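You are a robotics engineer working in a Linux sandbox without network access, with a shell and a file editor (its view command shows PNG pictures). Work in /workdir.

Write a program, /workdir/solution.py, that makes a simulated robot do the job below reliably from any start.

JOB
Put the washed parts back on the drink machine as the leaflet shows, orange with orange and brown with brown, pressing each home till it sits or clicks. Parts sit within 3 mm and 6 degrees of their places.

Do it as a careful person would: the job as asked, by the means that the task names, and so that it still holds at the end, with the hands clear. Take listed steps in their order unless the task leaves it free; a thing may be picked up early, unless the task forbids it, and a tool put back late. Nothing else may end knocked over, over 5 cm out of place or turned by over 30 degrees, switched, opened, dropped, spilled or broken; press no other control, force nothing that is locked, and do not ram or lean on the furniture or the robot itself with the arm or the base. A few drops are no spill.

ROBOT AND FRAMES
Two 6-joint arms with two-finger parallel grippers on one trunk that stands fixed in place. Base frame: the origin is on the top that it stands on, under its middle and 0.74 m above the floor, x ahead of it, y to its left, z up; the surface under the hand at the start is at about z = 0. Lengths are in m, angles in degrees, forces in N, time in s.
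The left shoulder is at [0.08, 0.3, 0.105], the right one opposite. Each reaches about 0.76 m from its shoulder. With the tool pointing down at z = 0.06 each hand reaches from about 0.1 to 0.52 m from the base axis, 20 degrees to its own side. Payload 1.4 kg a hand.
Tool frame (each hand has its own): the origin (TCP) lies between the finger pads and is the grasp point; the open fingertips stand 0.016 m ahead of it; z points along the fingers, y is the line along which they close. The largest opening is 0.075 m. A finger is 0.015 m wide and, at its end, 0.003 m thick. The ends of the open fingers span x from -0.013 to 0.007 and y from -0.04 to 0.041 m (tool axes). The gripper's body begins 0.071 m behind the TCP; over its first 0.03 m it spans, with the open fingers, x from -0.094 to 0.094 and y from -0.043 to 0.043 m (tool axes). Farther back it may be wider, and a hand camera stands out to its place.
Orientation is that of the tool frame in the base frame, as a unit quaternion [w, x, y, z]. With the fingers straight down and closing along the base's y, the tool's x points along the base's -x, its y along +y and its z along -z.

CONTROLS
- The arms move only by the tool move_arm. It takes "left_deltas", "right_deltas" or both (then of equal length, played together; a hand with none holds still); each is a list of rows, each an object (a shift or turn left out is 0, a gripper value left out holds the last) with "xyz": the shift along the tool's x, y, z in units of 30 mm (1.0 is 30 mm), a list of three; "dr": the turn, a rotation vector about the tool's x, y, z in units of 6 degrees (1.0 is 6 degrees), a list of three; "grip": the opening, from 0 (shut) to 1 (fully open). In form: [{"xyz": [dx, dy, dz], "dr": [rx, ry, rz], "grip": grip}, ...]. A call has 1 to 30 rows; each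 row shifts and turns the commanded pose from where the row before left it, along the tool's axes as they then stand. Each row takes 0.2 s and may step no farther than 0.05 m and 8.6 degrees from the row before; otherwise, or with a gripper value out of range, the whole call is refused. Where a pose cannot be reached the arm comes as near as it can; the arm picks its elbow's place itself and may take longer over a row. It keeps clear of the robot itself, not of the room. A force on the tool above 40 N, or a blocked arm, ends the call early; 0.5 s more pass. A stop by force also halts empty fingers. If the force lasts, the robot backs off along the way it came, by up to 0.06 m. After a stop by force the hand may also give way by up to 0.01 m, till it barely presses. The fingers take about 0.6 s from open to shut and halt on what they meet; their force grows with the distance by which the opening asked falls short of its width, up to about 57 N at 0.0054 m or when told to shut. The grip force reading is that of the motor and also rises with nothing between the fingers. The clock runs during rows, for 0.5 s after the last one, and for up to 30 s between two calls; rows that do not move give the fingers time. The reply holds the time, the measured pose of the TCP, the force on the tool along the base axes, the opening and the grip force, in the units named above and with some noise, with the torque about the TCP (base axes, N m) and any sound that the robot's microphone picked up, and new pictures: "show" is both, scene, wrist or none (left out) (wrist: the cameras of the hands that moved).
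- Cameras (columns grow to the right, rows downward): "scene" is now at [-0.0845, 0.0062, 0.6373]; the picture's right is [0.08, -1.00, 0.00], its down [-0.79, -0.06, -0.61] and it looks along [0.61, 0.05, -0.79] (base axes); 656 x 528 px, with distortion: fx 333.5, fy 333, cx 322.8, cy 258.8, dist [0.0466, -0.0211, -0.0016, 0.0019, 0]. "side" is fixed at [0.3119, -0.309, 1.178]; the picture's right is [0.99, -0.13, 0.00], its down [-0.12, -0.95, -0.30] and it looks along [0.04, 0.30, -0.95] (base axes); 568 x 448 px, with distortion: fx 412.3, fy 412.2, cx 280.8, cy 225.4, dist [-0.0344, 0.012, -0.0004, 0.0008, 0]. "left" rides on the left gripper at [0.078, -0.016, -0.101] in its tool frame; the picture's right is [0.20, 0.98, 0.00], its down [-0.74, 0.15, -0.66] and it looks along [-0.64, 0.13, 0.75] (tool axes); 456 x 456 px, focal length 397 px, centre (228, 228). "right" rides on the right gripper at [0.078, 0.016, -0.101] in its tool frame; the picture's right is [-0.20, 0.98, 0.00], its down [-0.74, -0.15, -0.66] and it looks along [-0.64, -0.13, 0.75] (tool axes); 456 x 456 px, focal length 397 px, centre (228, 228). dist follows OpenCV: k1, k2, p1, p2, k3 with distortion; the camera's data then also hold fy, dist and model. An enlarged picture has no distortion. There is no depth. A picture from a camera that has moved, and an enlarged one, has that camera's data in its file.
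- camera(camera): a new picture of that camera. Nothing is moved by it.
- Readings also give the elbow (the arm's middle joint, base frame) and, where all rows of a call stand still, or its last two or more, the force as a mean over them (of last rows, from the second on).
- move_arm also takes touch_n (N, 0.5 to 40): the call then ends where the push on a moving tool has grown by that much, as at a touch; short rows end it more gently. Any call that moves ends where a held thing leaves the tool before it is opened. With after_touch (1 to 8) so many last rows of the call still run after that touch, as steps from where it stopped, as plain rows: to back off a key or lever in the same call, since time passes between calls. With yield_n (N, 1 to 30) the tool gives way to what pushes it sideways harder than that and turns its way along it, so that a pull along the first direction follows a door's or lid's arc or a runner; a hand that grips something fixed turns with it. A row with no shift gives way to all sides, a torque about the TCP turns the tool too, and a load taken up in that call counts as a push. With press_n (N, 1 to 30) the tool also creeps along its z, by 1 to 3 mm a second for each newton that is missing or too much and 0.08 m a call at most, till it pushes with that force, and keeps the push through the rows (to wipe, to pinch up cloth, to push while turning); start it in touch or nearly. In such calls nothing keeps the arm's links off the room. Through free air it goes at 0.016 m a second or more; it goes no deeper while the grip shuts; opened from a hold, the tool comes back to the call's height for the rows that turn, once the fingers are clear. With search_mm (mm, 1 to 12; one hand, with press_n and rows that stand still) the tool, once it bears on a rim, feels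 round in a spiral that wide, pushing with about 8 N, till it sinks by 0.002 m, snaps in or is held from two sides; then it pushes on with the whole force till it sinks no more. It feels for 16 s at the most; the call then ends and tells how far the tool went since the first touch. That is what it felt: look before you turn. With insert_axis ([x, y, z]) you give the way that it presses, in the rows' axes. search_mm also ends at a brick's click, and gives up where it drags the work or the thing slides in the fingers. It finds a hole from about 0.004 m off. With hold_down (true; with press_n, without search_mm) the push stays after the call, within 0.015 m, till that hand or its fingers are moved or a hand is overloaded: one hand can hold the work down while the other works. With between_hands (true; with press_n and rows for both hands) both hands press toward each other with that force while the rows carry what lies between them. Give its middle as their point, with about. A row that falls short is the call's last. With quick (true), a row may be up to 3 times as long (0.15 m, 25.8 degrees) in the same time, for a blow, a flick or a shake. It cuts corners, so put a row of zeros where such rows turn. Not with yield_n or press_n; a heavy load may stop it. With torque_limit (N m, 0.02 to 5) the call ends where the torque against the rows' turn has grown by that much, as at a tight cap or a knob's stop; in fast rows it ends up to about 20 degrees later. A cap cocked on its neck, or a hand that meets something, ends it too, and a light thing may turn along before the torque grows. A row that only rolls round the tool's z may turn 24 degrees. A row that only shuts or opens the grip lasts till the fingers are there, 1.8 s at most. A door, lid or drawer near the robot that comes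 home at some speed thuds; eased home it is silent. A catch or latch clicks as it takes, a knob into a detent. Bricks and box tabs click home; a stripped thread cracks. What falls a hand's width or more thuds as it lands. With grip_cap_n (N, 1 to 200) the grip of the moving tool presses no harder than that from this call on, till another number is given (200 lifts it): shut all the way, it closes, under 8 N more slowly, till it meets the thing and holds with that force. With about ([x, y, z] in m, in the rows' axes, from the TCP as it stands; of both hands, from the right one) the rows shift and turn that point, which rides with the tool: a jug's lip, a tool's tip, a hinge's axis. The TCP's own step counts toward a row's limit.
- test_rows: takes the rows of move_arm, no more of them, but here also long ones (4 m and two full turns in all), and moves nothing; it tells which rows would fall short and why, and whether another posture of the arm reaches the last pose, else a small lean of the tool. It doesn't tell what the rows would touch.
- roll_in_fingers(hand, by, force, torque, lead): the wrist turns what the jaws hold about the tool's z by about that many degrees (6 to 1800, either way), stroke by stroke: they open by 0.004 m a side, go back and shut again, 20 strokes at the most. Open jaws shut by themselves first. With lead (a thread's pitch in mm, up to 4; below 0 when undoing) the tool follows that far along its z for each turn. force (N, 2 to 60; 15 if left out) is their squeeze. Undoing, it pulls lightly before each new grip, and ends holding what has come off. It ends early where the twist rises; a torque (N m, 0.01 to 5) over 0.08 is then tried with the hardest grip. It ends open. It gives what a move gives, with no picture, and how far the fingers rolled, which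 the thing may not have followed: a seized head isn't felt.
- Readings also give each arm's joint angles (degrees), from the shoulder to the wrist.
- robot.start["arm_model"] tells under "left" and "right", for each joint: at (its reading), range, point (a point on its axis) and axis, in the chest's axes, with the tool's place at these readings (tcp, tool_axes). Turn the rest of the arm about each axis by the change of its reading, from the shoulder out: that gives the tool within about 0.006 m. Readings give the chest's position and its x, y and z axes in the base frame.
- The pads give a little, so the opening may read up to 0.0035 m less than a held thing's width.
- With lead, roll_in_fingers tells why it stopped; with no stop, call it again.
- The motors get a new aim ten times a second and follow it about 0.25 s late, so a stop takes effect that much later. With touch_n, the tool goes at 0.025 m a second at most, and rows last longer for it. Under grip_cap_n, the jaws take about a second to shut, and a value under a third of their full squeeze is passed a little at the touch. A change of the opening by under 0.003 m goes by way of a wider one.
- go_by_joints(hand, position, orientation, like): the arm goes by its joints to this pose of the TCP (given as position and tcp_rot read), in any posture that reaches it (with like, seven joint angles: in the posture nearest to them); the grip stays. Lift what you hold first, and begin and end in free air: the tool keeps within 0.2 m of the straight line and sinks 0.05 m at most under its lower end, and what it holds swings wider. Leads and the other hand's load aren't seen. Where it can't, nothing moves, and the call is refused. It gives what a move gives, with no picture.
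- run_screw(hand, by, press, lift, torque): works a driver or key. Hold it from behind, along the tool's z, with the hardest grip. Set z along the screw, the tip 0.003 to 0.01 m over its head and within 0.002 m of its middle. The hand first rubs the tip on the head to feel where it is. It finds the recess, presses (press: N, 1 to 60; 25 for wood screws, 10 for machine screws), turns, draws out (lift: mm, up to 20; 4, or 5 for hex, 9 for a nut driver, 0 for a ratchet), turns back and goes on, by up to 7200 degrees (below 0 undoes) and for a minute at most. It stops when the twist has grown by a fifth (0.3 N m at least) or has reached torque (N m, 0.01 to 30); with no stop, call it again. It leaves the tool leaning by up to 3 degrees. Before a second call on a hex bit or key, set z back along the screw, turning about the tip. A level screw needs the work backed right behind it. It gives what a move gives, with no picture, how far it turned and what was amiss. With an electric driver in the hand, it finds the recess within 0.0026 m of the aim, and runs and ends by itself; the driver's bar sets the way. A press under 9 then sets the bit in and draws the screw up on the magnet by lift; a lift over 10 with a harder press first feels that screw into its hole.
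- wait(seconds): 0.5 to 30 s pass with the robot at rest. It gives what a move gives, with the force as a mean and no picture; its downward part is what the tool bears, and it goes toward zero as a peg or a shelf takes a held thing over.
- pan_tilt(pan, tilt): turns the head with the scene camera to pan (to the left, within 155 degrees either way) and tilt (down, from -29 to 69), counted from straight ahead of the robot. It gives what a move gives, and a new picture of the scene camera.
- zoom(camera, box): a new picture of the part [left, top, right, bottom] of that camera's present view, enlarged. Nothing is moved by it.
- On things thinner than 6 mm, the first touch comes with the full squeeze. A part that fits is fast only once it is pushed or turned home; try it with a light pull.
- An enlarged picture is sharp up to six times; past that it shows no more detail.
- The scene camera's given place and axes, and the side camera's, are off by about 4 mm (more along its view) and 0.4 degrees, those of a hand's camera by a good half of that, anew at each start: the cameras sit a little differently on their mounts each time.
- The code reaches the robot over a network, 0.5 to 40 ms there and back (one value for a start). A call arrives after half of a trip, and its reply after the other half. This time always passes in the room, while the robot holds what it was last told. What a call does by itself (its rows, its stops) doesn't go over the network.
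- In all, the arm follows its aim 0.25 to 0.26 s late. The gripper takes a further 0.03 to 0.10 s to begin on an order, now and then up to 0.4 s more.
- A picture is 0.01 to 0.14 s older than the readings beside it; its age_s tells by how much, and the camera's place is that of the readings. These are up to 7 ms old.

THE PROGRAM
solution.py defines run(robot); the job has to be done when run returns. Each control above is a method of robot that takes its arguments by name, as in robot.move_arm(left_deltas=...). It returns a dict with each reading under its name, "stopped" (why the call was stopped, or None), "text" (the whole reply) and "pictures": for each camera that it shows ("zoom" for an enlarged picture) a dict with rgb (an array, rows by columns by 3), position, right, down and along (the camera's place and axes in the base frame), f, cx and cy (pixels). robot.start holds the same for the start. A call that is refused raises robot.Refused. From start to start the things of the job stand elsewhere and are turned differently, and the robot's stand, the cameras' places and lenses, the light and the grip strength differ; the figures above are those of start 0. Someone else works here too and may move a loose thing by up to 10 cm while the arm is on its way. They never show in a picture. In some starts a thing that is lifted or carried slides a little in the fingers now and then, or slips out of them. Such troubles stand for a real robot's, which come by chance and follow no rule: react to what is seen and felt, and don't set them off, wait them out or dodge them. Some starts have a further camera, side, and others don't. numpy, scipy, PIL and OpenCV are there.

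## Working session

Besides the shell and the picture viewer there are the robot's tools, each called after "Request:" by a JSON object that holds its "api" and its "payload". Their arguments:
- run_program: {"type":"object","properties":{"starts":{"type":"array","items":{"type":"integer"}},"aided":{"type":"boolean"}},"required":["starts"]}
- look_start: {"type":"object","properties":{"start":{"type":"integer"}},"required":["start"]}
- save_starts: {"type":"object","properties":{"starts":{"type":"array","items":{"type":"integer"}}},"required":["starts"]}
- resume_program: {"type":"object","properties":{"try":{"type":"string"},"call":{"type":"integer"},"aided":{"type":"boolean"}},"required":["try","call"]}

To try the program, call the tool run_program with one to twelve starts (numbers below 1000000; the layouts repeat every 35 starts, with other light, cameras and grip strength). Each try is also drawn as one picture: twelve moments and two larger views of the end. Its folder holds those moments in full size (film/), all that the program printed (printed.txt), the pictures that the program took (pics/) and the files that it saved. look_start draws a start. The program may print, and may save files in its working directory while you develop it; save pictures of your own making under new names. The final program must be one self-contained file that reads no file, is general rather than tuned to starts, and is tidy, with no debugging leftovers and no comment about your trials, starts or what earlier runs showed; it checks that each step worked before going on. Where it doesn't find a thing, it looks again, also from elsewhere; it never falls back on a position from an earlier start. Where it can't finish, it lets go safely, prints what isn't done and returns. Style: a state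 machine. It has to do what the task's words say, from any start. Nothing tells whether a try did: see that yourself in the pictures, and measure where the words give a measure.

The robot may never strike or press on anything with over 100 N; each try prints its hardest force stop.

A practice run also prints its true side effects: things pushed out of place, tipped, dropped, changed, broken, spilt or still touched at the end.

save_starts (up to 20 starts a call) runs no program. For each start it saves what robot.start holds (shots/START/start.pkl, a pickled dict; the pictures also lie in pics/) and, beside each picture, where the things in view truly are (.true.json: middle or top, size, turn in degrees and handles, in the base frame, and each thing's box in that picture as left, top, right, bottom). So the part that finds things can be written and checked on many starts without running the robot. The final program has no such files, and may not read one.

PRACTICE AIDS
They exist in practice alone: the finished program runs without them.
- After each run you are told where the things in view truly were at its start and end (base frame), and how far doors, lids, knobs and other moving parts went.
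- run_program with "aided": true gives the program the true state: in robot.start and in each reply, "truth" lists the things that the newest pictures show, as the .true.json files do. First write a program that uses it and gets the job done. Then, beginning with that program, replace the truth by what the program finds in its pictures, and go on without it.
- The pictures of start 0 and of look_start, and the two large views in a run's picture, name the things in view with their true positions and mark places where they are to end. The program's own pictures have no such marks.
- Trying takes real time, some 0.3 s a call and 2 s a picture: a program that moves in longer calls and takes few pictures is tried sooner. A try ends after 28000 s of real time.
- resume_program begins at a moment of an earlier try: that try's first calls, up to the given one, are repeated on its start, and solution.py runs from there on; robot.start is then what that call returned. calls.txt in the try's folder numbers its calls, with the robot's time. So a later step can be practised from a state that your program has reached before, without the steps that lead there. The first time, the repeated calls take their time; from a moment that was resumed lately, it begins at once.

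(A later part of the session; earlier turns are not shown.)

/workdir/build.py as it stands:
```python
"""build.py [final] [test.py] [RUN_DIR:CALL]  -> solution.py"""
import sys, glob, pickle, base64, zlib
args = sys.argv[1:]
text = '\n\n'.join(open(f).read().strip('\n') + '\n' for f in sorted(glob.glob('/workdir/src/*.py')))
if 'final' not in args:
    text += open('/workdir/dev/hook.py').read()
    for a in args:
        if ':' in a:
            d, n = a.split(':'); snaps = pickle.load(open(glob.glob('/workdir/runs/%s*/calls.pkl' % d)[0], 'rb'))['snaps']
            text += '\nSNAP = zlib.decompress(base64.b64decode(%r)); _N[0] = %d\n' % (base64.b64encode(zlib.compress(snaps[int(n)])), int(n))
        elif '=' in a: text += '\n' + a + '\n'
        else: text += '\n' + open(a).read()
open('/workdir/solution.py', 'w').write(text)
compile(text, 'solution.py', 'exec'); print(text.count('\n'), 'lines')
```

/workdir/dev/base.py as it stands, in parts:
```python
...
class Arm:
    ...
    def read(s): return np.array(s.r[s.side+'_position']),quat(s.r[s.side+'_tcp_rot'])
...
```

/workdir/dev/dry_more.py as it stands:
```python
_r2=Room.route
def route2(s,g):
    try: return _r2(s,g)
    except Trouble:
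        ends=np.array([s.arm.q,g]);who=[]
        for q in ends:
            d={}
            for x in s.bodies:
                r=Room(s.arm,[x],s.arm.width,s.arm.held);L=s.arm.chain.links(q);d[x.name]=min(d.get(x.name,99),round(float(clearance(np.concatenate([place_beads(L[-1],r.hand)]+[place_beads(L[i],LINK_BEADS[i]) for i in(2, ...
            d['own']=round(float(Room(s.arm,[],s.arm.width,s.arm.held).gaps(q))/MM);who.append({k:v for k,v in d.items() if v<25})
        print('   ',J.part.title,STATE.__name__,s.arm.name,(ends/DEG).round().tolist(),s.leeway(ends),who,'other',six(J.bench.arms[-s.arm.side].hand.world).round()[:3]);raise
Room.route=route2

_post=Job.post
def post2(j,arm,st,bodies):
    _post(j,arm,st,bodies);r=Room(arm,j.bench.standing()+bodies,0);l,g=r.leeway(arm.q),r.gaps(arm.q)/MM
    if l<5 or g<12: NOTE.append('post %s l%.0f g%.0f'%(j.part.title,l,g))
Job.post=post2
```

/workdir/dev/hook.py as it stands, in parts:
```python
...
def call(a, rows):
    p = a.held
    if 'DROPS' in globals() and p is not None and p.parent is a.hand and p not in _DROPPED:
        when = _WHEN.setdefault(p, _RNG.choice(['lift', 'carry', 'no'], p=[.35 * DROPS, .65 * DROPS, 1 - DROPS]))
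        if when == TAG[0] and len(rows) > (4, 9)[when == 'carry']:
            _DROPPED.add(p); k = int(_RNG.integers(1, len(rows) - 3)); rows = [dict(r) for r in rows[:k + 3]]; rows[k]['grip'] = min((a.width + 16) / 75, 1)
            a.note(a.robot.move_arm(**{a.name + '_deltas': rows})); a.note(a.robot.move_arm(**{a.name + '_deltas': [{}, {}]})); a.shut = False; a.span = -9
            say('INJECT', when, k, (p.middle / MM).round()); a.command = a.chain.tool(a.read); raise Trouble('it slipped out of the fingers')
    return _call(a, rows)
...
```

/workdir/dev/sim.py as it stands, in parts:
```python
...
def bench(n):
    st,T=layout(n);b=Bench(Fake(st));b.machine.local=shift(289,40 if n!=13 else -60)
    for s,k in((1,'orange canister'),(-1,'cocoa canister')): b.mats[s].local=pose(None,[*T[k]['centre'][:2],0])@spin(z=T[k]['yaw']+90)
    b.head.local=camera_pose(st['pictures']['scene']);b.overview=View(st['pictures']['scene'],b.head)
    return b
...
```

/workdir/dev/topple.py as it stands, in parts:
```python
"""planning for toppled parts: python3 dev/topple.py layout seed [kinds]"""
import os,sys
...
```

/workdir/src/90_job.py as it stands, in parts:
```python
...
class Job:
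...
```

```bash
cd /workdir && cat src/80_bench.py src/82_search.py; cat dev/dry.py
```

```text
# --------------------------------------------------------------------------
# The bench: all that is known of where things are, and how it is found out
# --------------------------------------------------------------------------

class Bench:
    def __init__(self, robot):
        self.robot = robot
        self.arms = {side: Arm(robot, side) for side in SIDES}
        self.machine = Body("machine", machine_shape(), shift(300))
        self.table = Body("table", table_shape(), None, self.machine)
        self.fixtures = [self.table, Body("others", keep_out_shape(), None, self.machine), Body("trunk", trunk_shape())]
        self.mats = {side: Body("mat", mat_shape(side)) for side in SIDES}
        self.parts = [Part(kind, side, self.mats[side]) for kind in KINDS for side in kind.sides]
        self.head, self.overview, self.backdrops, self.views, self.seen = Frame(), None, [], [], []
        self.sights = Counter()     # how well the last look agreed with where each thing is thought to be
        self.due = Counter()        # how many points of it that look should have shown sharply

    @property
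    def things(self):
        return [self.machine, *self.mats.values(), *self.parts]

    @property
    def scene(self):
        return [self.table, *self.things, *(body for arm in self.arms.values() for body in arm.bodies)]

    def standing(self, *but):
        """All but the arms and what they hold."""
        return [body for body in self.fixtures + self.things
                if body not in but and not any(body.rides_on(arm.hand) for arm in self.arms.values())]

    def obstacles(self, arm, *but):
        other = self.arms[-arm.side]
        return self.standing(*but) + other.bodies + [part for part in self.parts if part.parent is other.hand]

    def pause(self):
        """Let the arms come to rest after a stop, and take in where they are."""
        reply = self.robot.wait(seconds=0.5)
        for arm in self.arms.values():
            arm.note(reply)
            arm.adrift = True

    def survey(self, pan, tilt):
        """Find the machine and the two mats with the head's camera."""
        picture = self.robot.pan_tilt(pan=pan, tilt=tilt)["pictures"]["scene"]
        self.head.local = camera_pose(picture)
        self.overview = View(picture, self.head)
        scene = [self.table]
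        for frame in (self.machine, *self.mats.values()):
            if frame is not self.machine:
                frame.local = self.machine.local @ shift(110, 275 * (1 if frame is self.mats[LEFT] else -1))
            bodies = [body for body in self.things if body.rides_on(frame)]
            scene += bodies
            grid = lattice((130, 5), (160 if frame is self.machine else 80, 5), yaw=(12, 3))
            starts = sweep(edge_sets([self.overview], bodies, scene, 8), frame, grid, 1.3, 4)
            settle_on([self.overview], bodies, scene, {frame: (frame.local, lying(200, 20))}, starts)
        self.take_stock({self.machine: (self.machine.local, lying(10, 3)),
                         self.head: (self.head.local, spread(4, 4, 6, 0.4, 0.4, 0.4))})
        if min(self.sights[frame] for frame in (self.machine, *self.mats.values())) < 0.25:
            raise Trouble("the machine or a mat was not found")

    def take_stock(self, priors):
        """Look closely at the machine and at the mats, which lie loose."""
        views = [enlarged(self.robot, "scene", self.overview, frame.middle, 400) for frame in (self.machine, *self.mats.values())]
        priors.update({mat: (mat.local, lying(10, 3)) for mat in self.mats.values()})
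        for reaches in ((12, 8, 5), (5, 4, 3)):
            self.fit(views, priors, reaches, 10)

    def remember(self):
        """Keep the head's first picture, and one with the parts painted out."""
        view = self.overview
        bare = cv2.inpaint(view.rgb.astype(np.uint8), covered(view, self.parts, 5), 3, cv2.INPAINT_TELEA)
        self.backdrops = [shades(view.rgb), shades(bare)]

    def onlookers(self, watcher, subject):
        """Enlarged pictures of a part from the head and from the other hand, and the doubt about their places."""
        views = [enlarged(self.robot, camera, whole, subject.middle, subject.size + 80)
                 for camera, whole in ((watcher.name, watcher.view), ("scene", self.overview))]
        priors = {watcher.hand: (watcher.hand.local, watcher.doubt() + spread(0.5, 0.5, 0.5, 0.1, 0.1, 0.1)),
                  self.head: (self.head.local, spread(0.5, 0.5, 0.5, 0.05, 0.05, 0.05))}
        marks = [body for body in self.standing(subject) if body.rides_on(self.machine)]
        sets = edge_sets(views, marks, self.scene, 8)
        grid = watcher.eye.local @ lattice(roll=(2, 0.1), pitch=(2, 0.1)) @ inverse(watcher.eye.local)
        assume(*sweep(sets, watcher.hand, grid, 2.5, 1))
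        refine(sets, priors, (9, 6, 4))
        return views, priors

    def look(self, arm, subject=None, watcher=None):
        """Find the hand among the things that its camera shows, and with it the part that it is busy with."""
        views, hand = [arm.picture()], arm.hand
        held = subject is not None and subject.parent is hand
        marks = [body for body in self.things if not body.rides_on(hand)]
        doubt = 4 * arm.doubt() + spread(1, 1, 1, 0.3, 0.3, 0.3)
        priors = {hand: (hand.local, doubt)}
        if held:
            slack = spread(2, 0.7, 2, 0.4, 2, 0.4) if watcher else spread(0.3, 0.7, 0.3, 0.4, 1, 0.4)
            subject.local = subject.taken
            priors[subject] = (subject.taken, seen_from(inverse(PAD) @ subject.taken, slack))
        sigma = np.sqrt(np.diag(seen_from(arm.eye.local, doubt)))
        swing = min(1.5 * (sigma[3:5].max() + sigma[:2].max() / 0.2) / DEG, 13)
        grid = lattice(roll=(swing, 0.5), pitch=(swing, 0.5), yaw=(min(1.5 * sigma[5] / DEG, 6), 1.5))
        grid = arm.eye.local @ grid @ inverse(arm.eye.local)
        starts = sweep(edge_sets(views, marks, self.scene, 10), hand, grid, 2.5, 6 if swing > 6 else 2)
        _, left = settle_on(views, self.things, self.scene, priors, starts)
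        if watcher:
            others, cameras = self.onlookers(watcher, subject)
            views += others
            if held:
                own = {frame: (frame.local, 9 * left[frame] + spread(1, 1, 1, 0.2, 0.2, 0.2)) for frame in priors}
                starts = [poses_of(priors), *(self.from_outside(others, subject, belief) for belief in (own, priors))]
                settle_on(views, self.things, self.scene, priors, starts, 10)
            priors.update(cameras)
        priors.update({mat: (mat.local, lying(0.5, 0.2)) for mat in self.mats.values()})
        if subject is not None and not held:
            priors[subject] = (subject.local, subject.doubt)
        left = self.fit(views, priors)
        if subject is not None:
            doubtful = watcher or subject.placed or self.sights[subject] < min(0.55, subject.clear - 0.06)
            if doubtful and self.shifted(subject):
                if held:
                    subject.slide()
                    priors[subject] = (subject.taken, priors[subject][1])
                else:
                    priors[subject] = (subject.local, priors[subject][1] + spread(1, 1, 1, 1, 1, 1))
                left = self.fit(views, priors)
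            subject.clear = self.sights[subject] if held else 1.0
            if not held:
                subject.doubt = left[subject] + lying(0.2, 0.3)
            elif watcher:
                subject.slide()
        score = agreement([edges for edges in self.seen if edges.body in marks])
        if score > 0.3:
            arm.learn(left[hand])
        else:
            arm.reckon()
        return score

    def fit(self, views, priors, reaches=(7, 5, 3, 3), gap=None):
        """Fit some frames to all the edges in some views, and note how well each thing agrees then."""
        self.views, self.seen = views, edge_sets(views, self.things, self.scene, gap or 4.5 + len(views) / 2)
        left = refine(self.seen, priors, reaches)
        for thing in self.things:
            sets = [edges for edges in self.seen if edges.body is thing]
            self.sights[thing], self.due[thing] = agreement(sets), sum((edges.local()[:, 2] > 0.12).sum() for edges in sets)
        return left

    def from_outside(self, views, part, priors):
        """The poses of a hand and its load that bring the load to where other cameras show it."""
        assume({frame: expected for frame, (expected, _) in priors.items()})
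        starts = sweep(edge_sets(views, [part], self.scene, 10), part.parent, lattice(*[(18, 2)] * 3), 2, 2)
        settle_on(views, [part], self.scene, priors, starts, 10)
        return poses_of(priors)

    def seek(self, views, part, about, grid, doubt, count, scene):
        """Put a part where some views show it best, out of a grid of motions about a pose; tells how well."""
        about = inverse(part.world) @ about
        starts = sweep(edge_sets(views, [part], scene, 9), part, about @ grid @ inverse(about), 2.5, count)
        priors = {part: (part.local, seen_from(inverse(about), doubt))}
        return settle_on(views, [part], self.scene, priors, starts, 6)[0]

    def shifted(self, part):
        """Whether the last pictures show a part better a little way off; it is then put there."""
        before, score, step = part.local, self.sights[part], part.turn_step
        if any(part.parent is arm.hand for arm in self.arms.values()):
            about, doubt = part.parent.world @ PAD, spread(8, 0.7, 8, 0.4, 12, 0.4)
            margin = 0.12 if len(self.views) == 1 else 0.04
            grid = lattice((12, 1.5), None, (12, 1.5), pitch=(21, 1.5))
        elif part.placed:
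            about, doubt, margin, far = part.world, spread(*part.kind.slack), 0.06, 8 * part.kind.level
            grid = shift(-far, 0, 4) @ lattice((4 + far, 2), (4, 2), (6, 2), (3 * step, step), (3 * step, step))
        else:
            about, margin = pose(None, part.middle), 0.1
            doubt = seen_from(inverse(part.world) @ about, part.doubt) + lying(10, 8)
            grid = lattice((16, 2), (16, 2), yaw=(3 * step, step))
        chance = (sum(len(edges) for edges in self.seen if edges.body is part) + 20) ** -0.5
        better = self.seek(self.views, part, about, grid, doubt, 3, self.scene) > score + max(margin, chance)
        part.local = part.local if better else before
        return better

    def missing(self, parts):
        """Those of some parts that the last look should have shown and did not."""
        return [part for part in parts if self.due[part] > 40 and self.sights[part] < 0.22]

    def find_fingers(self, arm):
        """Whether the fingers in the hand's picture tell how its camera sits on the mount."""
        views, before = [arm.picture()], arm.eye.local
        priors = {arm.eye: (before, spread(2, 2, 3, 0.3, 0.3, 0.3))}
        starts = sweep(edge_sets(views, arm.fingers, arm.fingers), arm.eye, lattice((8, 0.7), (8, 0.7), (14, 1.5)), 1.5, 4)
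        for _ in range(2):
            score, starts = settle_on(views, arm.fingers, arm.fingers, priors, starts, 5)[0], [{}]
        arm.eye.local = arm.eye.local if score > 0.5 else before
        return score > 0.5


# --------------------------------------------------------------------------
# Searching for a part that has been moved or has fallen
# --------------------------------------------------------------------------

@dataclass
class Find:
    rating: float
    weight: float               # more for a good rating and for many edges
    place: np.ndarray
    eye: np.ndarray             # from where it was seen


class Search:
    """Gathers the places at which pictures seem to show a part."""

    def __init__(self, bench, part):
        self.bench, self.part, self.start, self.finds = bench, part, part.world, []

    @property
    def others(self):
        return [body for body in self.bench.scene if body is not self.part]

    @property
    def best(self):
        return max(self.finds, key=lambda find: find.weight, default=Find(0, 0, self.start, None))

    def sure(self, rating):
        return self.best.rating > rating and self.best.weight > 2.2

    def spots(self, view, pixels):
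        """Where the lines of sight through some pixels meet the table or what stands on it."""
        eye, rays = view.world[:3, 3], view.rays(np.reshape(pixels, (-1, 2)))
        return eye + rays * trace([body for body in self.others if not body.berth], eye, rays)[0][:, None]

    def closer(self, camera, whole, point, span):
        view = enlarged(self.bench.robot, camera, whole, point, span)
        view.overlook(self.others)
        return view

    def attempt(self, view, place, grid, doubt, count):
        """Seek the part about a place; a find is rated by its edges and colours, less where it is unlikely."""
        bench, part = self.bench, self.part
        part.put(place)
        score = bench.seek([view], part, pose(None, part.middle), grid, doubt, count, [bench.table, part])
        twins = [other for other in bench.parts if other.kind is part.kind and other is not part]
        if score > 0.2 and all(np.linalg.norm(twin.middle - part.middle) > 25 * MM for twin in twins):
            against = sum(map(part.is_near, part.missed)) + 1.2 * (lean(part.world) > 165)
            rating = score * min(0.4 + likeness(view, part, bench.scene), 1) * 0.75 ** against
            weight = (rating - 0.15) * len(Edges(view, part, bench.scene)) ** 0.4
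            self.finds.append(Find(rating, weight, part.world, view.world[:3, 3]))
        part.put(self.start)

    def nearby(self):
        """Try the part as it lay, in its place or moved by up to a hand's length."""
        view = self.closer("scene", self.bench.overview, self.part.middle, 400)
        for reach, count in ((6, 1), (114, 8)):
            grid = lattice((reach, 3), (reach, 3), yaw=None if self.part.kind.turns == ROUND else (24, 6))
            self.attempt(view, self.start, grid, lying(200, 30), count)
        return self

    def among(self, camera, whole, pixels):
        """Try the part near some points of a camera's view, whichever way up."""
        part, reach = self.part, 20 + self.part.size / 4
        grid = lattice((reach, 3), (reach, 3), yaw=(15, 2 * part.turn_step))
        for spot in self.spots(whole, pixels):
            view, ray = self.closer(camera, whole, spot, part.size + 140), spot - whole.world[:3, 3]
            for rest in part.rests():
                place = pose(None, spot + (ray / ray[2] - [0, 0, 1]) * carry(rest, part.shape.middle)[2]) @ rest
                self.attempt(view, place, grid, spread(200, 200, 3, 6, 6, 30), 2)
            if self.sure(0.55):
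                break

    def settle(self, enough):
        """Whether the best find is good enough; the part is then put there, to rest on what is under it."""
        part, find = self.part, self.best
        if find.rating < enough:
            return False
        part.put(find.place)
        if not part.is_near(self.start):
            places = np.array([shift(*far * unit(part.middle - find.eye)) @ find.place for far in range(-20, 60)])
            touching = clearance(place_beads(places, outline_beads(part.shape)), self.bench.standing(part)) < 0
            if touching.any() and not touching[0]:
                part.put(places[touching.argmax()])
        part.doubt = spread(4, 4, 2, 0.3, 0.3, 4) if lean(part.world) < 0.5 else spread(4, 4, 4, 4, 4, 4)
        return True

    def changes(self):
        """The points at which the head's view differs most from what it was at first, other parts apart."""
        bench = self.bench
        view = View(bench.robot.camera(camera="scene")["pictures"]["scene"], bench.head)
        change = np.min([abs(shades(view.rgb) - backdrop).max(2) for backdrop in bench.backdrops], 0)
        known = covered(view, [body for body in self.others if body.berth or body in bench.parts], 3)
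        return self.blots(view, np.clip(change - 0.08, 0, 0.3) * (1 - 0.75 * known), 5)

    def oddities(self, view):
        """The points at which a view differs most from what it should show."""
        expected = painted(view, self.others)[..., :3]
        known = expected[..., 0] >= 0
        cast = shades(view.rgb) - shades(np.maximum(expected, 0))
        cast -= np.median(cast[known], axis=0)
        return self.blots(view, np.clip(np.maximum(np.ptp(cast, axis=2), abs(cast.mean(2)) / 2) - 0.25, 0, 0.3) * known, 3)

    def blots(self, view, marks, count):
        """The middles of the densest few blots of about the part's size, out of those on the table within reach."""
        size = self.part.size * MM * view.focal[0] / view.world[2, 3]
        density = cv2.GaussianBlur(marks.astype(np.float32), (0, 0), size / 7)
        rows, columns = np.nonzero((density == maximum_filter(density, int(size / 2))) & (density > 0.005))
        pixels = np.c_[columns, rows][np.argsort(-density[rows, columns])]
        spots = self.spots(view, pixels)
        return pixels[(spots[:, 0] > -50 * MM) & (np.linalg.norm(spots[:, :2] * [1, 0.8], axis=1) < 0.75)][:count]
"""dry run of the whole job with a perfect robot: planning only"""
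import os;os.environ['OMP_NUM_THREADS']=os.environ['OPENBLAS_NUM_THREADS']='1'
exec(open('/workdir/dev/sim.py').read())
NOTE=[];ROWS=[0]
def moved(a,q,opening=None):
    if np.isnan(q).any(): raise Trouble('nan')
    if a.chain.leeway(q)<1: NOTE.append('LEE%d'%a.chain.leeway(q))
    put_arm(a,a.chain.tool(q),a.width if opening is None else opening);return True
def travel(a,path,pace=30,opening=None,**k): ROWS[0]+=len(a.paced(path,pace))+6;return moved(a,path[-1],opening)
Arm.travel=travel
Arm.feel=lambda a,goals: moved(a,a.chain.joints(goals[-1]))
Arm.approach=Arm.push=lambda a,goal,*x,**k: moved(a,a.chain.joints(goal))
Arm.ease=lambda a: True
def grip(a,o):
    a.shut=o==0;moved(a,a.q,o or (J.grasp.width if STATE.__name__=='pick' else J.kind.width*bool(J.kind.nudges)))
Arm.grip=grip
Arm.coax=lambda a,goal,*x: moved(a,a.chain.joints(goal))
Bench.look=Bench.find_fingers=lambda *a,**k: 1.0
Bench.survey=Bench.remember=lambda b,*a: None
Bench.missing=lambda b,p: []
Arm.clicked=property(lambda a:True,lambda a,v:None)
_route=Room.route
def route(s,g):
    t=time.time();r=_route(s,g);t=time.time()-t
    if t>2: NOTE.append('%s:%s:%.0fs'%(J.todo and J.part.title,STATE.__name__,t))
    return r
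Room.route=route
if os.path.exists('/workdir/dev/dry_more.py'): exec(open('/workdir/dev/dry_more.py').read())
for n in map(int,sys.argv[1:]):
    b=bench(n);J=Job(b.robot);J.bench=b;b.sights=__import__('collections').defaultdict(lambda:1.0);J.todo=list(b.parts);STATE=J.rise;NOTE.clear();t0=time.time();ROWS[0]=0
    while STATE:
        try:
            if STATE.__name__=='set_down': NOTE.append(('hand:' if J.grasp.handed else 'stage:')+J.part.title)
            t1=time.time();name=STATE.__name__;STATE=STATE()
            if name=='plan' and (time.time()-t1>6 or J.grasp.strain>14): NOTE.append('plan %s %.0fs s%.0f'%(J.part.title,time.time()-t1,J.grasp.strain))
        except Trouble as e:
            NOTE.append('FAIL %s %s: %s'%(J.todo and J.part.title,STATE.__name__,e))
            if not J.todo: break
            p=J.todo.pop(0);p.parent=b.machine;p.local=p.home;STATE=J.plan if J.todo else None
            for s,a in b.arms.items(): a.held=None;put_arm(a,aside(s))
    print(n,'%.0fs'%(time.time()-t0),'travel %.0fs'%(ROWS[0]*.2),NOTE,flush=True)
```

```bash
cd /workdir && python3 - <<'E'
import re
s=open('dev/hook.py').read()
s=s.replace("if 'DROPS' in globals() and p is not None and p.parent is a.hand and p not in _DROPPED:","if 'DROPS' in globals() and p is not None and p.parent is a.hand and p not in _DROPPED and p.name in ('pan', 'grille', 'auger', 'panel', 'canister'):")
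open('dev/hook.py','w').write(s)
s=open('dev/topple.py').read()
s=s.replace("b=bench(n);J=Job(b.robot);J.bench=b;","b=bench(n);b.sights=__import__('collections').defaultdict(lambda:1.0);J=Job(b.robot);J.bench=b;")
open('dev/topple.py','w').write(s)
E
(timeout 400 python3 dev/dry.py 1 > /tmp/dry1.txt 2>&1 &); timeout 500 python3 dev/topple.py 3 1 pan grille auger panel; cat /tmp/dry1.txt
```

```text
pan (0, 0) [118. -16.   9.] 0 ['r w2.4 s4 0s']
pan (0, 0) [139.  38.   9.] 0 ['l w2.4 s3 0s']
pan (0, 180) [141.  99.   9.] 164 ['FAIL plan: no grip reaches it']
grille (0, 0) [ 154. -117.   10.] 0 ['r w2.8 s6 0s', 'grille:carry:4s']
grille (0, 0) [ 326. -226.   18.] 27 ['FAIL plan: no grip reaches it']
grille (169, 0) [ 180. -144.   18.] -145 ['FAIL plan: no grip reaches it']
left auger (0, 0) [363. 329.  16.] 0 ['l w14.8 s6 0s']
right auger (0, 0) [ 147. -154.    7.] 0 ['r w14.8 s7 0s']
panel (0, 0) [ 395. -322.   36.] -90 ['l w5 s4 0s']
panel (0, 0) [ 372. -305.   35.] -90 ['r:hand w5 s9 4s z0 up1.0', 'l w5 s4 0s']
    panel carry right [[124.0, -50.0, 123.0, 85.0, 132.0, -102.0], [-62.0, -19.0, 105.0, 80.0, 87.0, -12.0]] [2.65 8.17] [{'panel': 4}, {}] other [154. -73. 305.]
panel (90, 0) [ 204. -314.   11.] -149 ['r:stage w54.8 s28 3s z3 up0.0', 'r:hand w54.8 s21 2s z201 up0.2', 'l w5 s18 2s', 'FAIL carry: no free way was found']
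panel (-90, 0) [ 394. -269.   11.] -90 ['r:hand w54.8 s15 4s z236 up0.9', 'l w5 s4 0s']
```

```bash
cd /workdir && sleep 45; cat /tmp/dry1.txt; python3 build.py SKIP=1 DROPS=0.3
```

```text
1 48s travel 440s ['pan:carry:5s', 'stage:grille', 'grille:set_down:4s']
2627 lines
```

Request:
{"api": "run_program", "payload": {"starts": [36,37,38,39,40,42,44,46], "aided": true}}

```text
start 36: the program ran to its end; ended at 40 s after 21 calls; force stops 0; side effects: none; picture: runs/028_start36/film.png
truly, at the start (base frame, m): mixing funnel middle [0.314, 0.301, 0.028], turned -89.0 degrees; steam trap middle [0.32, 0.218, 0.016], turned -89.0 degrees; auger middle [0.455, 0.239, 0.023], turned -89.0 degrees; mixing funnel middle [0.313, -0.222, 0.028], turned -92.0 degrees; steam trap middle [0.321, -0.139, 0.016], turned -92.0 degrees; auger middle [0.455, -0.163, 0.023], turned -92.0 degrees; drip pan middle [0.594, 0.306, 0.017], turned -89.0 degrees; drip grille middle [0.592, -0.262, 0.019], turned -92.0 degrees; front panel middle [0.481, -0.124, 0.036], turned -2.0 degrees; outlet nozzle middle [0.313, 0.368, 0.025], turned -89.0 degrees; orange canister middle [0.454, 0.312, 0.048], turned -89.0 degrees; powder chute middle [0.314, 0.441, 0.03], turned -89.0 degrees; canister lid middle [0.458, 0.41, 0.019], turned -89.0 degrees; outlet nozzle middle [0.311, -0.288, 0.025], turned -92.0 degrees; cocoa canister middle [0.453, -0.236, 0.048], turned -92.0 degrees; powder chute middle [0.311, -0.362, 0.03], turned -92.0 degrees
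truly, at the end (base frame, m): mixing funnel middle [0.314, 0.301, 0.028], turned -89.0 degrees; steam trap middle [0.32, 0.218, 0.016], turned -89.0 degrees; auger middle [0.455, 0.239, 0.023], turned -89.0 degrees; mixing funnel middle [0.313, -0.222, 0.028], turned -92.0 degrees; steam trap middle [0.321, -0.139, 0.016], turned -92.0 degrees; auger middle [0.455, -0.163, 0.023], turned -92.0 degrees; drip pan middle [0.594, 0.306, 0.017], turned -89.0 degrees; drip grille middle [0.592, -0.262, 0.019], turned -92.0 degrees; front panel middle [0.481, -0.124, 0.036], turned -2.0 degrees; outlet nozzle middle [0.313, 0.368, 0.025], turned -89.0 degrees; orange canister middle [0.454, 0.312, 0.048], turned -89.0 degrees; powder chute middle [0.314, 0.441, 0.03], turned -89.0 degrees; canister lid middle [0.458, 0.41, 0.019], turned -89.0 degrees; outlet nozzle middle [0.311, -0.288, 0.025], turned -92.0 degrees; cocoa canister middle [0.453, -0.236, 0.048], turned -92.0 degrees; powder chute middle [0.311, -0.362, 0.03], turned -92.0 degrees
  r = _umath_linalg.det(a, signature=signature)
~~^^^^^^^^^^^^^^^^^^^^^^^^
    raise LinAlgError("SVD did not converge")
numpy.linalg.LinAlgError: SVD did not converge

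start 37: the program ran to its end; ended at 1523 s after 925 calls; force stops 0; side effects: none; picture: runs/028_start37/film.png
truly, at the start (base frame, m): mixing funnel middle [0.26, 0.291, 0.028], turned -88.0 degrees; steam trap middle [0.267, 0.208, 0.016], turned -88.0 degrees; auger middle [0.402, 0.232, 0.023], turned -88.0 degrees; mixing funnel middle [0.249, -0.23, 0.028], turned -93.0 degrees; steam trap middle [0.258, -0.147, 0.016], turned -93.0 degrees; auger middle [0.392, -0.173, 0.023], turned -93.0 degrees; drip pan middle [0.54, 0.301, 0.017], turned -88.0 degrees; drip grille middle [0.528, -0.274, 0.019], turned -93.0 degrees; front panel middle [0.419, -0.134, 0.036], turned -3.0 degrees; outlet nozzle middle [0.258, 0.358, 0.025], turned -88.0 degrees; orange canister middle [0.399, 0.305, 0.048], turned -88.0 degrees; powder chute middle [0.257, 0.431, 0.03], turned -88.0 degrees; canister lid middle [0.401, 0.402, 0.019], turned -88.0 degrees; outlet nozzle middle [0.246, -0.297, 0.025], turned -93.0 degrees; cocoa canister middle [0.389, -0.246, 0.048], turned -93.0 degrees; powder chute middle [0.245, -0.37, 0.03], turned -93.0 degrees
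truly, at the end (base frame, m): mixing funnel middle [0.289, 0.09, 0.148], turned -30.0 degrees; steam trap middle [0.29, 0.089, 0.168], turned -30.0 degrees; mixing funnel middle [0.289, -0.01, 0.148], turned -166.0 degrees; steam trap middle [0.289, -0.01, 0.168], turned -166.0 degrees; auger middle [0.365, -0.01, 0.196], turned -90.0 degrees; drip pan middle [0.278, 0.04, 0.017], turned -90.0 degrees; drip grille middle [0.277, 0.04, 0.03], turned -90.0 degrees; front panel middle [0.251, 0.04, 0.153], turned -90.0 degrees; outlet nozzle middle [0.289, 0.09, 0.121], turned 165.0 degrees; orange canister middle [0.375, 0.09, 0.212], turned -90.0 degrees; powder chute middle [0.305, 0.09, 0.202], turned -90.0 degrees; canister lid middle [0.39, 0.09, 0.258], turned -90.0 degrees; outlet nozzle middle [0.289, -0.01, 0.121], turned -150.0 degrees; cocoa canister middle [0.375, -0.01, 0.212], turned -90.0 degrees; powder chute middle [0.305, -0.01, 0.202], turned -91.0 degrees; canister lid middle [0.39, -0.01, 0.258], turned -90.0 degrees

start 38: the program ran to its end; ended at 8053 s after 1522 calls; force stops 0; side effects: none; picture: runs/028_start38/film.png
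truly, at the start (base frame, m): mixing funnel middle [0.26, 0.288, 0.028], turned -90.0 degrees; steam trap middle [0.265, 0.205, 0.016], turned -90.0 degrees; auger middle [0.4, 0.225, 0.023], turned -90.0 degrees; mixing funnel middle [0.26, -0.227, 0.028], turned -96.0 degrees; steam trap middle [0.274, -0.145, 0.016], turned -96.0 degrees; auger middle [0.406, -0.179, 0.023], turned -96.0 degrees; drip pan middle [0.54, 0.29, 0.017], turned -90.0 degrees; drip grille middle [0.535, -0.289, 0.019], turned -96.0 degrees; front panel middle [0.435, -0.142, 0.036], turned -6.0 degrees; outlet nozzle middle [0.26, 0.355, 0.025], turned -90.0 degrees; orange canister middle [0.4, 0.298, 0.048], turned -90.0 degrees; powder chute middle [0.262, 0.428, 0.03], turned -90.0 degrees; canister lid middle [0.405, 0.395, 0.019], turned -90.0 degrees; outlet nozzle middle [0.253, -0.294, 0.025], turned -96.0 degrees; cocoa canister middle [0.398, -0.252, 0.048], turned -96.0 degrees; powder chute middle [0.247, -0.367, 0.03], turned -96.0 degrees
truly, at the end (base frame, m): mixing funnel middle [0.289, 0.09, 0.148], turned -30.0 degrees; steam trap middle [0.289, 0.09, 0.168], turned -29.0 degrees; auger middle [0.4, 0.225, 0.023], turned -90.0 degrees; mixing funnel middle [0.289, -0.01, 0.148], turned -180.0 degrees; steam trap middle [0.288, -0.01, 0.168], turned 165.0 degrees; auger middle [0.409, -0.184, 0.023], turned 84.0 degrees; drip pan middle [0.129, 0.164, 0.009], turned -110.0 degrees; drip grille middle [0.536, -0.292, 0.019], turned -96.0 degrees; front panel middle [0.251, 0.04, 0.153], turned -90.0 degrees; outlet nozzle middle [0.289, 0.09, 0.121], turned 165.0 degrees; orange canister middle [0.386, 0.039, 0.207], turned -71.0 degrees; powder chute middle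 [0.262, 0.428, 0.03], turned -90.0 degrees; canister lid middle [0.405, 0.395, 0.019], turned -90.0 degrees; outlet nozzle middle [0.289, -0.01, 0.121], turned -165.0 degrees; cocoa canister middle [0.127, 0.037, 0.052], turned 17.0 degrees; powder chute middle [0.248, -0.37, 0.03], turned -96.0 degrees
Not done: pan (the fingers did not close on it), grille, left nozzle, right nozzle, left funnel, right funnel, left trap, right trap, left canister, right canister, left auger, right auger, left chute, right chute, left lid, right lid, panel
Not done: left canister (it is not where it was), right canister, left auger, right auger, left chute, right chute, left lid, right lid, panel
Not done: right canister (no grip takes it home), right auger, right chute, right lid, panel

start 39: the program ran to its end; ended at 2834 s after 1451 calls; force stops 0; side effects: dm auger1 on the floor; picture: runs/028_start39/film.png
truly, at the start (base frame, m): mixing funnel middle [0.26, 0.288, 0.028], turned -90.0 degrees; steam trap middle [0.265, 0.205, 0.016], turned -90.0 degrees; auger middle [0.4, 0.225, 0.023], turned -90.0 degrees; mixing funnel middle [0.294, -0.243, 0.028], turned -88.0 degrees; steam trap middle [0.296, -0.16, 0.016], turned -88.0 degrees; auger middle [0.432, -0.176, 0.023], turned -88.0 degrees; drip pan middle [0.54, 0.29, 0.017], turned -90.0 degrees; drip grille middle [0.575, -0.266, 0.019], turned -88.0 degrees; front panel middle [0.455, -0.135, 0.036], turned 2.0 degrees; outlet nozzle middle [0.26, 0.355, 0.025], turned -90.0 degrees; orange canister middle [0.4, 0.298, 0.048], turned -90.0 degrees; powder chute middle [0.262, 0.428, 0.03], turned -90.0 degrees; canister lid middle [0.405, 0.395, 0.019], turned -90.0 degrees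; outlet nozzle middle [0.296, -0.31, 0.025], turned -88.0 degrees; cocoa canister middle [0.434, -0.249, 0.048], turned -88.0 degrees; powder chute middle [0.301, -0.383, 0.03], turned -88.0 degrees
truly, at the end (base frame, m): mixing funnel middle [0.289, 0.09, 0.148], turned -15.0 degrees; steam trap middle [0.29, 0.09, 0.168], turned -29.0 degrees; auger middle [0.365, 0.09, 0.195], turned -90.0 degrees; mixing funnel middle [0.289, -0.01, 0.148], turned -149.0 degrees; steam trap middle [0.289, -0.009, 0.168], turned -149.0 degrees; auger middle [-0.21, -0.053, -0.732], turned 136.0 degrees; drip pan middle [0.277, 0.04, 0.017], turned -90.0 degrees; drip grille middle [0.603, -0.232, 0.019], turned -66.0 degrees; front panel middle [0.187, 0.023, 0.003], turned -93.0 degrees; outlet nozzle middle [0.289, 0.09, 0.121], turned 165.0 degrees; orange canister middle [0.375, 0.09, 0.212], turned -90.0 degrees; powder chute middle [0.305, 0.09, 0.202], turned -90.0 degrees; canister lid middle [0.39, 0.09, 0.258], turned -90.0 degrees; outlet nozzle middle [0.289, -0.01, 0.121], turned -1.0 degrees; cocoa canister middle [0.375, -0.01, 0.212], turned -90.0 degrees; powder chute middle [0.306, -0.01, 0.203], turned -90.0 degrees
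Not done: grille (no grip reaches it), left nozzle, right nozzle, left funnel, right funnel, left trap, right trap, left canister, right canister, left auger, right auger, left chute, right chute, left lid, right lid, panel
Not done: right auger (the fingers did not close on it), left chute, right chute, left lid, right lid, panel
Not done: panel (no grip reaches it)

start 40: the program ran to its end; ended at 1687 s after 906 calls; force stops 0; side effects: none; picture: runs/028_start40/film.png
truly, at the start (base frame, m): mixing funnel middle [0.222, 0.303, 0.028], turned -89.0 degrees; steam trap middle [0.228, 0.22, 0.016], turned -89.0 degrees; auger middle [0.362, 0.241, 0.023], turned -89.0 degrees; mixing funnel middle [0.289, -0.258, 0.028], turned -83.0 degrees; steam trap middle [0.283, -0.175, 0.016], turned -83.0 degrees; auger middle [0.42, -0.178, 0.023], turned -83.0 degrees; drip pan middle [0.502, 0.307, 0.017], turned -89.0 degrees; drip grille middle [0.57, -0.255, 0.019], turned -83.0 degrees; front panel middle [0.44, -0.135, 0.036], turned 7.0 degrees; outlet nozzle middle [0.221, 0.37, 0.025], turned -89.0 degrees; orange canister middle [0.362, 0.314, 0.048], turned -89.0 degrees; powder chute middle [0.222, 0.443, 0.03], turned -89.0 degrees; canister lid middle [0.366, 0.411, 0.019], turned -89.0 degrees; outlet nozzle middle [0.297, -0.324, 0.025], turned -83.0 degrees; cocoa canister middle [0.429, -0.25, 0.048], turned -83.0 degrees; powder chute middle [0.308, -0.396, 0.03], turned -83.0 degrees
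truly, at the end (base frame, m): mixing funnel middle [0.289, 0.09, 0.148], turned -29.0 degrees; steam trap middle [0.289, 0.09, 0.168], turned -15.0 degrees; auger middle [0.365, 0.09, 0.195], turned -90.0 degrees; mixing funnel middle [0.289, -0.01, 0.148], turned -151.0 degrees; steam trap middle [0.29, -0.01, 0.168], turned -150.0 degrees; auger middle [0.365, -0.01, 0.196], turned -90.0 degrees; drip pan middle [0.278, 0.04, 0.017], turned -90.0 degrees; drip grille middle [0.277, 0.039, 0.03], turned -90.0 degrees; front panel middle [0.251, 0.04, 0.153], turned -90.0 degrees; outlet nozzle middle [0.289, 0.09, 0.121], turned 165.0 degrees; orange canister middle [0.375, 0.09, 0.212], turned -90.0 degrees; powder chute middle [0.305, 0.09, 0.202], turned -90.0 degrees; canister lid middle [0.39, 0.09, 0.258], turned -90.0 degrees; cocoa canister middle [0.375, -0.01, 0.212], turned -90.0 degrees; powder chute middle [0.305, -0.01, 0.202], turned -90.0 degrees; canister lid middle [0.39, -0.01, 0.258], turned -90.0 degrees

start 42: the program ran to its end; ended at 3242 s after 1414 calls; force stops 0; side effects: none; picture: runs/028_start42/film.png
truly, at the start (base frame, m): mixing funnel middle [0.255, 0.289, 0.028], turned -88.0 degrees; steam trap middle [0.263, 0.207, 0.016], turned -88.0 degrees; auger middle [0.397, 0.232, 0.023], turned -88.0 degrees; mixing funnel middle [0.295, -0.255, 0.028], turned -83.0 degrees; steam trap middle [0.29, -0.172, 0.016], turned -83.0 degrees; auger middle [0.426, -0.176, 0.023], turned -83.0 degrees; drip pan middle [0.535, 0.302, 0.017], turned -88.0 degrees; drip grille middle [0.577, -0.253, 0.019], turned -83.0 degrees; front panel middle [0.447, -0.133, 0.036], turned 7.0 degrees; outlet nozzle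 middle [0.253, 0.356, 0.025], turned -88.0 degrees; orange canister middle [0.394, 0.306, 0.048], turned -87.0 degrees; powder chute middle [0.252, 0.429, 0.03], turned -88.0 degrees; canister lid middle [0.396, 0.402, 0.019], turned -88.0 degrees; outlet nozzle middle [0.303, -0.321, 0.025], turned -83.0 degrees; cocoa canister middle [0.435, -0.248, 0.048], turned -83.0 degrees; powder chute middle [0.314, -0.394, 0.03], turned -83.0 degrees
truly, at the end (base frame, m): mixing funnel middle [0.289, 0.09, 0.148], turned -16.0 degrees; steam trap middle [0.288, 0.089, 0.168], turned -15.0 degrees; mixing funnel middle [0.289, -0.01, 0.148], turned -15.0 degrees; steam trap middle [0.29, -0.01, 0.168], turned -150.0 degrees; auger middle [0.327, -0.12, 0.008], turned -83.0 degrees; drip pan middle [0.278, 0.04, 0.017], turned -90.0 degrees; drip grille middle [0.277, 0.039, 0.03], turned -90.0 degrees; front panel middle [0.251, 0.04, 0.153], turned -90.0 degrees; outlet nozzle middle [0.289, 0.09, 0.121], turned 165.0 degrees; orange canister middle [0.375, 0.09, 0.212], turned -90.0 degrees; powder chute middle [0.305, 0.09, 0.202], turned -90.0 degrees; canister lid middle [0.39, 0.09, 0.258], turned -90.0 degrees; outlet nozzle middle [0.289, -0.01, 0.121], turned 1.0 degrees; cocoa canister middle [0.375, -0.01, 0.212], turned -90.0 degrees; powder chute middle [0.305, -0.01, 0.202], turned -91.0 degrees; canister lid middle [0.39, -0.01, 0.258], turned -90.0 degrees
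Not done: right auger (the fingers did not close on it), left chute, right chute, left lid, right lid, panel

start 44: the program ran to its end; ended at 1713 s after 1045 calls; force stops 0; side effects: none; picture: runs/028_start44/film.png
truly, at the start (base frame, m): mixing funnel middle [0.26, 0.293, 0.028], turned -89.0 degrees; steam trap middle [0.266, 0.21, 0.016], turned -89.0 degrees; auger middle [0.401, 0.233, 0.023], turned -89.0 degrees; mixing funnel middle [0.212, -0.227, 0.028], turned -91.0 degrees; steam trap middle [0.218, -0.144, 0.016], turned -91.0 degrees; auger middle [0.353, -0.166, 0.023], turned -91.0 degrees; drip pan middle [0.54, 0.301, 0.017], turned -89.0 degrees; drip grille middle [0.491, -0.263, 0.019], turned -91.0 degrees; front panel middle [0.378, -0.126, 0.036], turned -1.0 degrees; outlet nozzle middle [0.258, 0.36, 0.025], turned -89.0 degrees; orange canister middle [0.399, 0.306, 0.048], turned -89.0 degrees; powder chute middle [0.259, 0.433, 0.03], turned -89.0 degrees; canister lid middle [0.402, 0.403, 0.019], turned -89.0 degrees; outlet nozzle middle [0.211, -0.294, 0.025], turned -91.0 degrees; cocoa canister middle [0.351, -0.239, 0.048], turned -91.0 degrees; powder chute middle [0.211, -0.367, 0.03], turned -91.0 degrees
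truly, at the end (base frame, m): mixing funnel middle [0.289, 0.09, 0.148], turned -30.0 degrees; steam trap middle [0.29, 0.089, 0.168], turned -30.0 degrees; auger middle [0.365, 0.09, 0.196], turned -90.0 degrees; mixing funnel middle [0.289, -0.01, 0.148], turned -174.0 degrees; steam trap middle [0.289, -0.011, 0.168], turned -164.0 degrees; auger middle [0.359, -0.01, 0.195], turned -90.0 degrees; drip pan middle [0.278, 0.039, 0.017], turned -90.0 degrees; drip grille middle [0.277, 0.039, 0.03], turned -90.0 degrees; front panel middle [0.251, 0.04, 0.153], turned 90.0 degrees; outlet nozzle middle [0.289, 0.09, 0.121], turned 165.0 degrees; orange canister middle [0.375, 0.09, 0.212], turned -90.0 degrees; powder chute middle [0.305, 0.09, 0.202], turned -90.0 degrees; canister lid middle [0.39, 0.09, 0.258], turned -90.0 degrees; outlet nozzle middle [0.289, -0.01, 0.121], turned -150.0 degrees; cocoa canister middle [0.375, -0.01, 0.212], turned -90.0 degrees; powder chute middle [0.305, -0.01, 0.202], turned -90.0 degrees

start 46: the program ran to its end; ended at 1390 s after 850 calls; force stops 0; side effects: none; picture: runs/028_start46/film.png
truly, at the start (base frame, m): mixing funnel middle [0.26, 0.288, 0.028], turned -90.0 degrees; steam trap middle [0.265, 0.205, 0.016], turned -90.0 degrees; auger middle [0.4, 0.225, 0.023], turned -90.0 degrees; mixing funnel middle [0.28, -0.241, 0.028], turned -94.0 degrees; steam trap middle [0.291, -0.158, 0.016], turned -94.0 degrees; auger middle [0.424, -0.188, 0.023], turned -94.0 degrees; drip pan middle [0.54, 0.29, 0.017], turned -90.0 degrees; drip grille middle [0.557, -0.294, 0.019], turned -94.0 degrees; front panel middle [0.452, -0.15, 0.036], turned -4.0 degrees; outlet nozzle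 middle [0.26, 0.355, 0.025], turned -90.0 degrees; orange canister middle [0.4, 0.298, 0.048], turned -90.0 degrees; powder chute middle [0.262, 0.428, 0.03], turned -90.0 degrees; canister lid middle [0.405, 0.395, 0.019], turned -90.0 degrees; outlet nozzle middle [0.275, -0.307, 0.025], turned -94.0 degrees; cocoa canister middle [0.419, -0.261, 0.048], turned -94.0 degrees; powder chute middle [0.272, -0.38, 0.03], turned -94.0 degrees
truly, at the end (base frame, m): mixing funnel middle [0.289, 0.09, 0.148], turned -30.0 degrees; steam trap middle [0.29, 0.09, 0.168], turned -29.0 degrees; auger middle [0.365, 0.091, 0.195], turned -90.0 degrees; mixing funnel middle [0.289, -0.01, 0.148], turned -166.0 degrees; steam trap middle [0.288, -0.011, 0.168], turned -165.0 degrees; auger middle [0.364, -0.01, 0.195], turned -91.0 degrees; drip pan middle [0.278, 0.04, 0.017], turned -90.0 degrees; drip grille middle [0.277, 0.039, 0.03], turned -90.0 degrees; front panel middle [0.251, 0.04, 0.153], turned -90.0 degrees; outlet nozzle middle [0.289, 0.09, 0.121], turned 165.0 degrees; orange canister middle [0.375, 0.09, 0.212], turned -90.0 degrees; powder chute middle [0.305, 0.09, 0.202], turned -90.0 degrees; canister lid middle [0.39, 0.09, 0.258], turned -90.0 degrees; outlet nozzle middle [0.289, -0.01, 0.121], turned -150.0 degrees; cocoa canister middle [0.375, -0.01, 0.212], turned -90.0 degrees; powder chute middle [0.305, -0.01, 0.202], turned -90.0 degrees
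```

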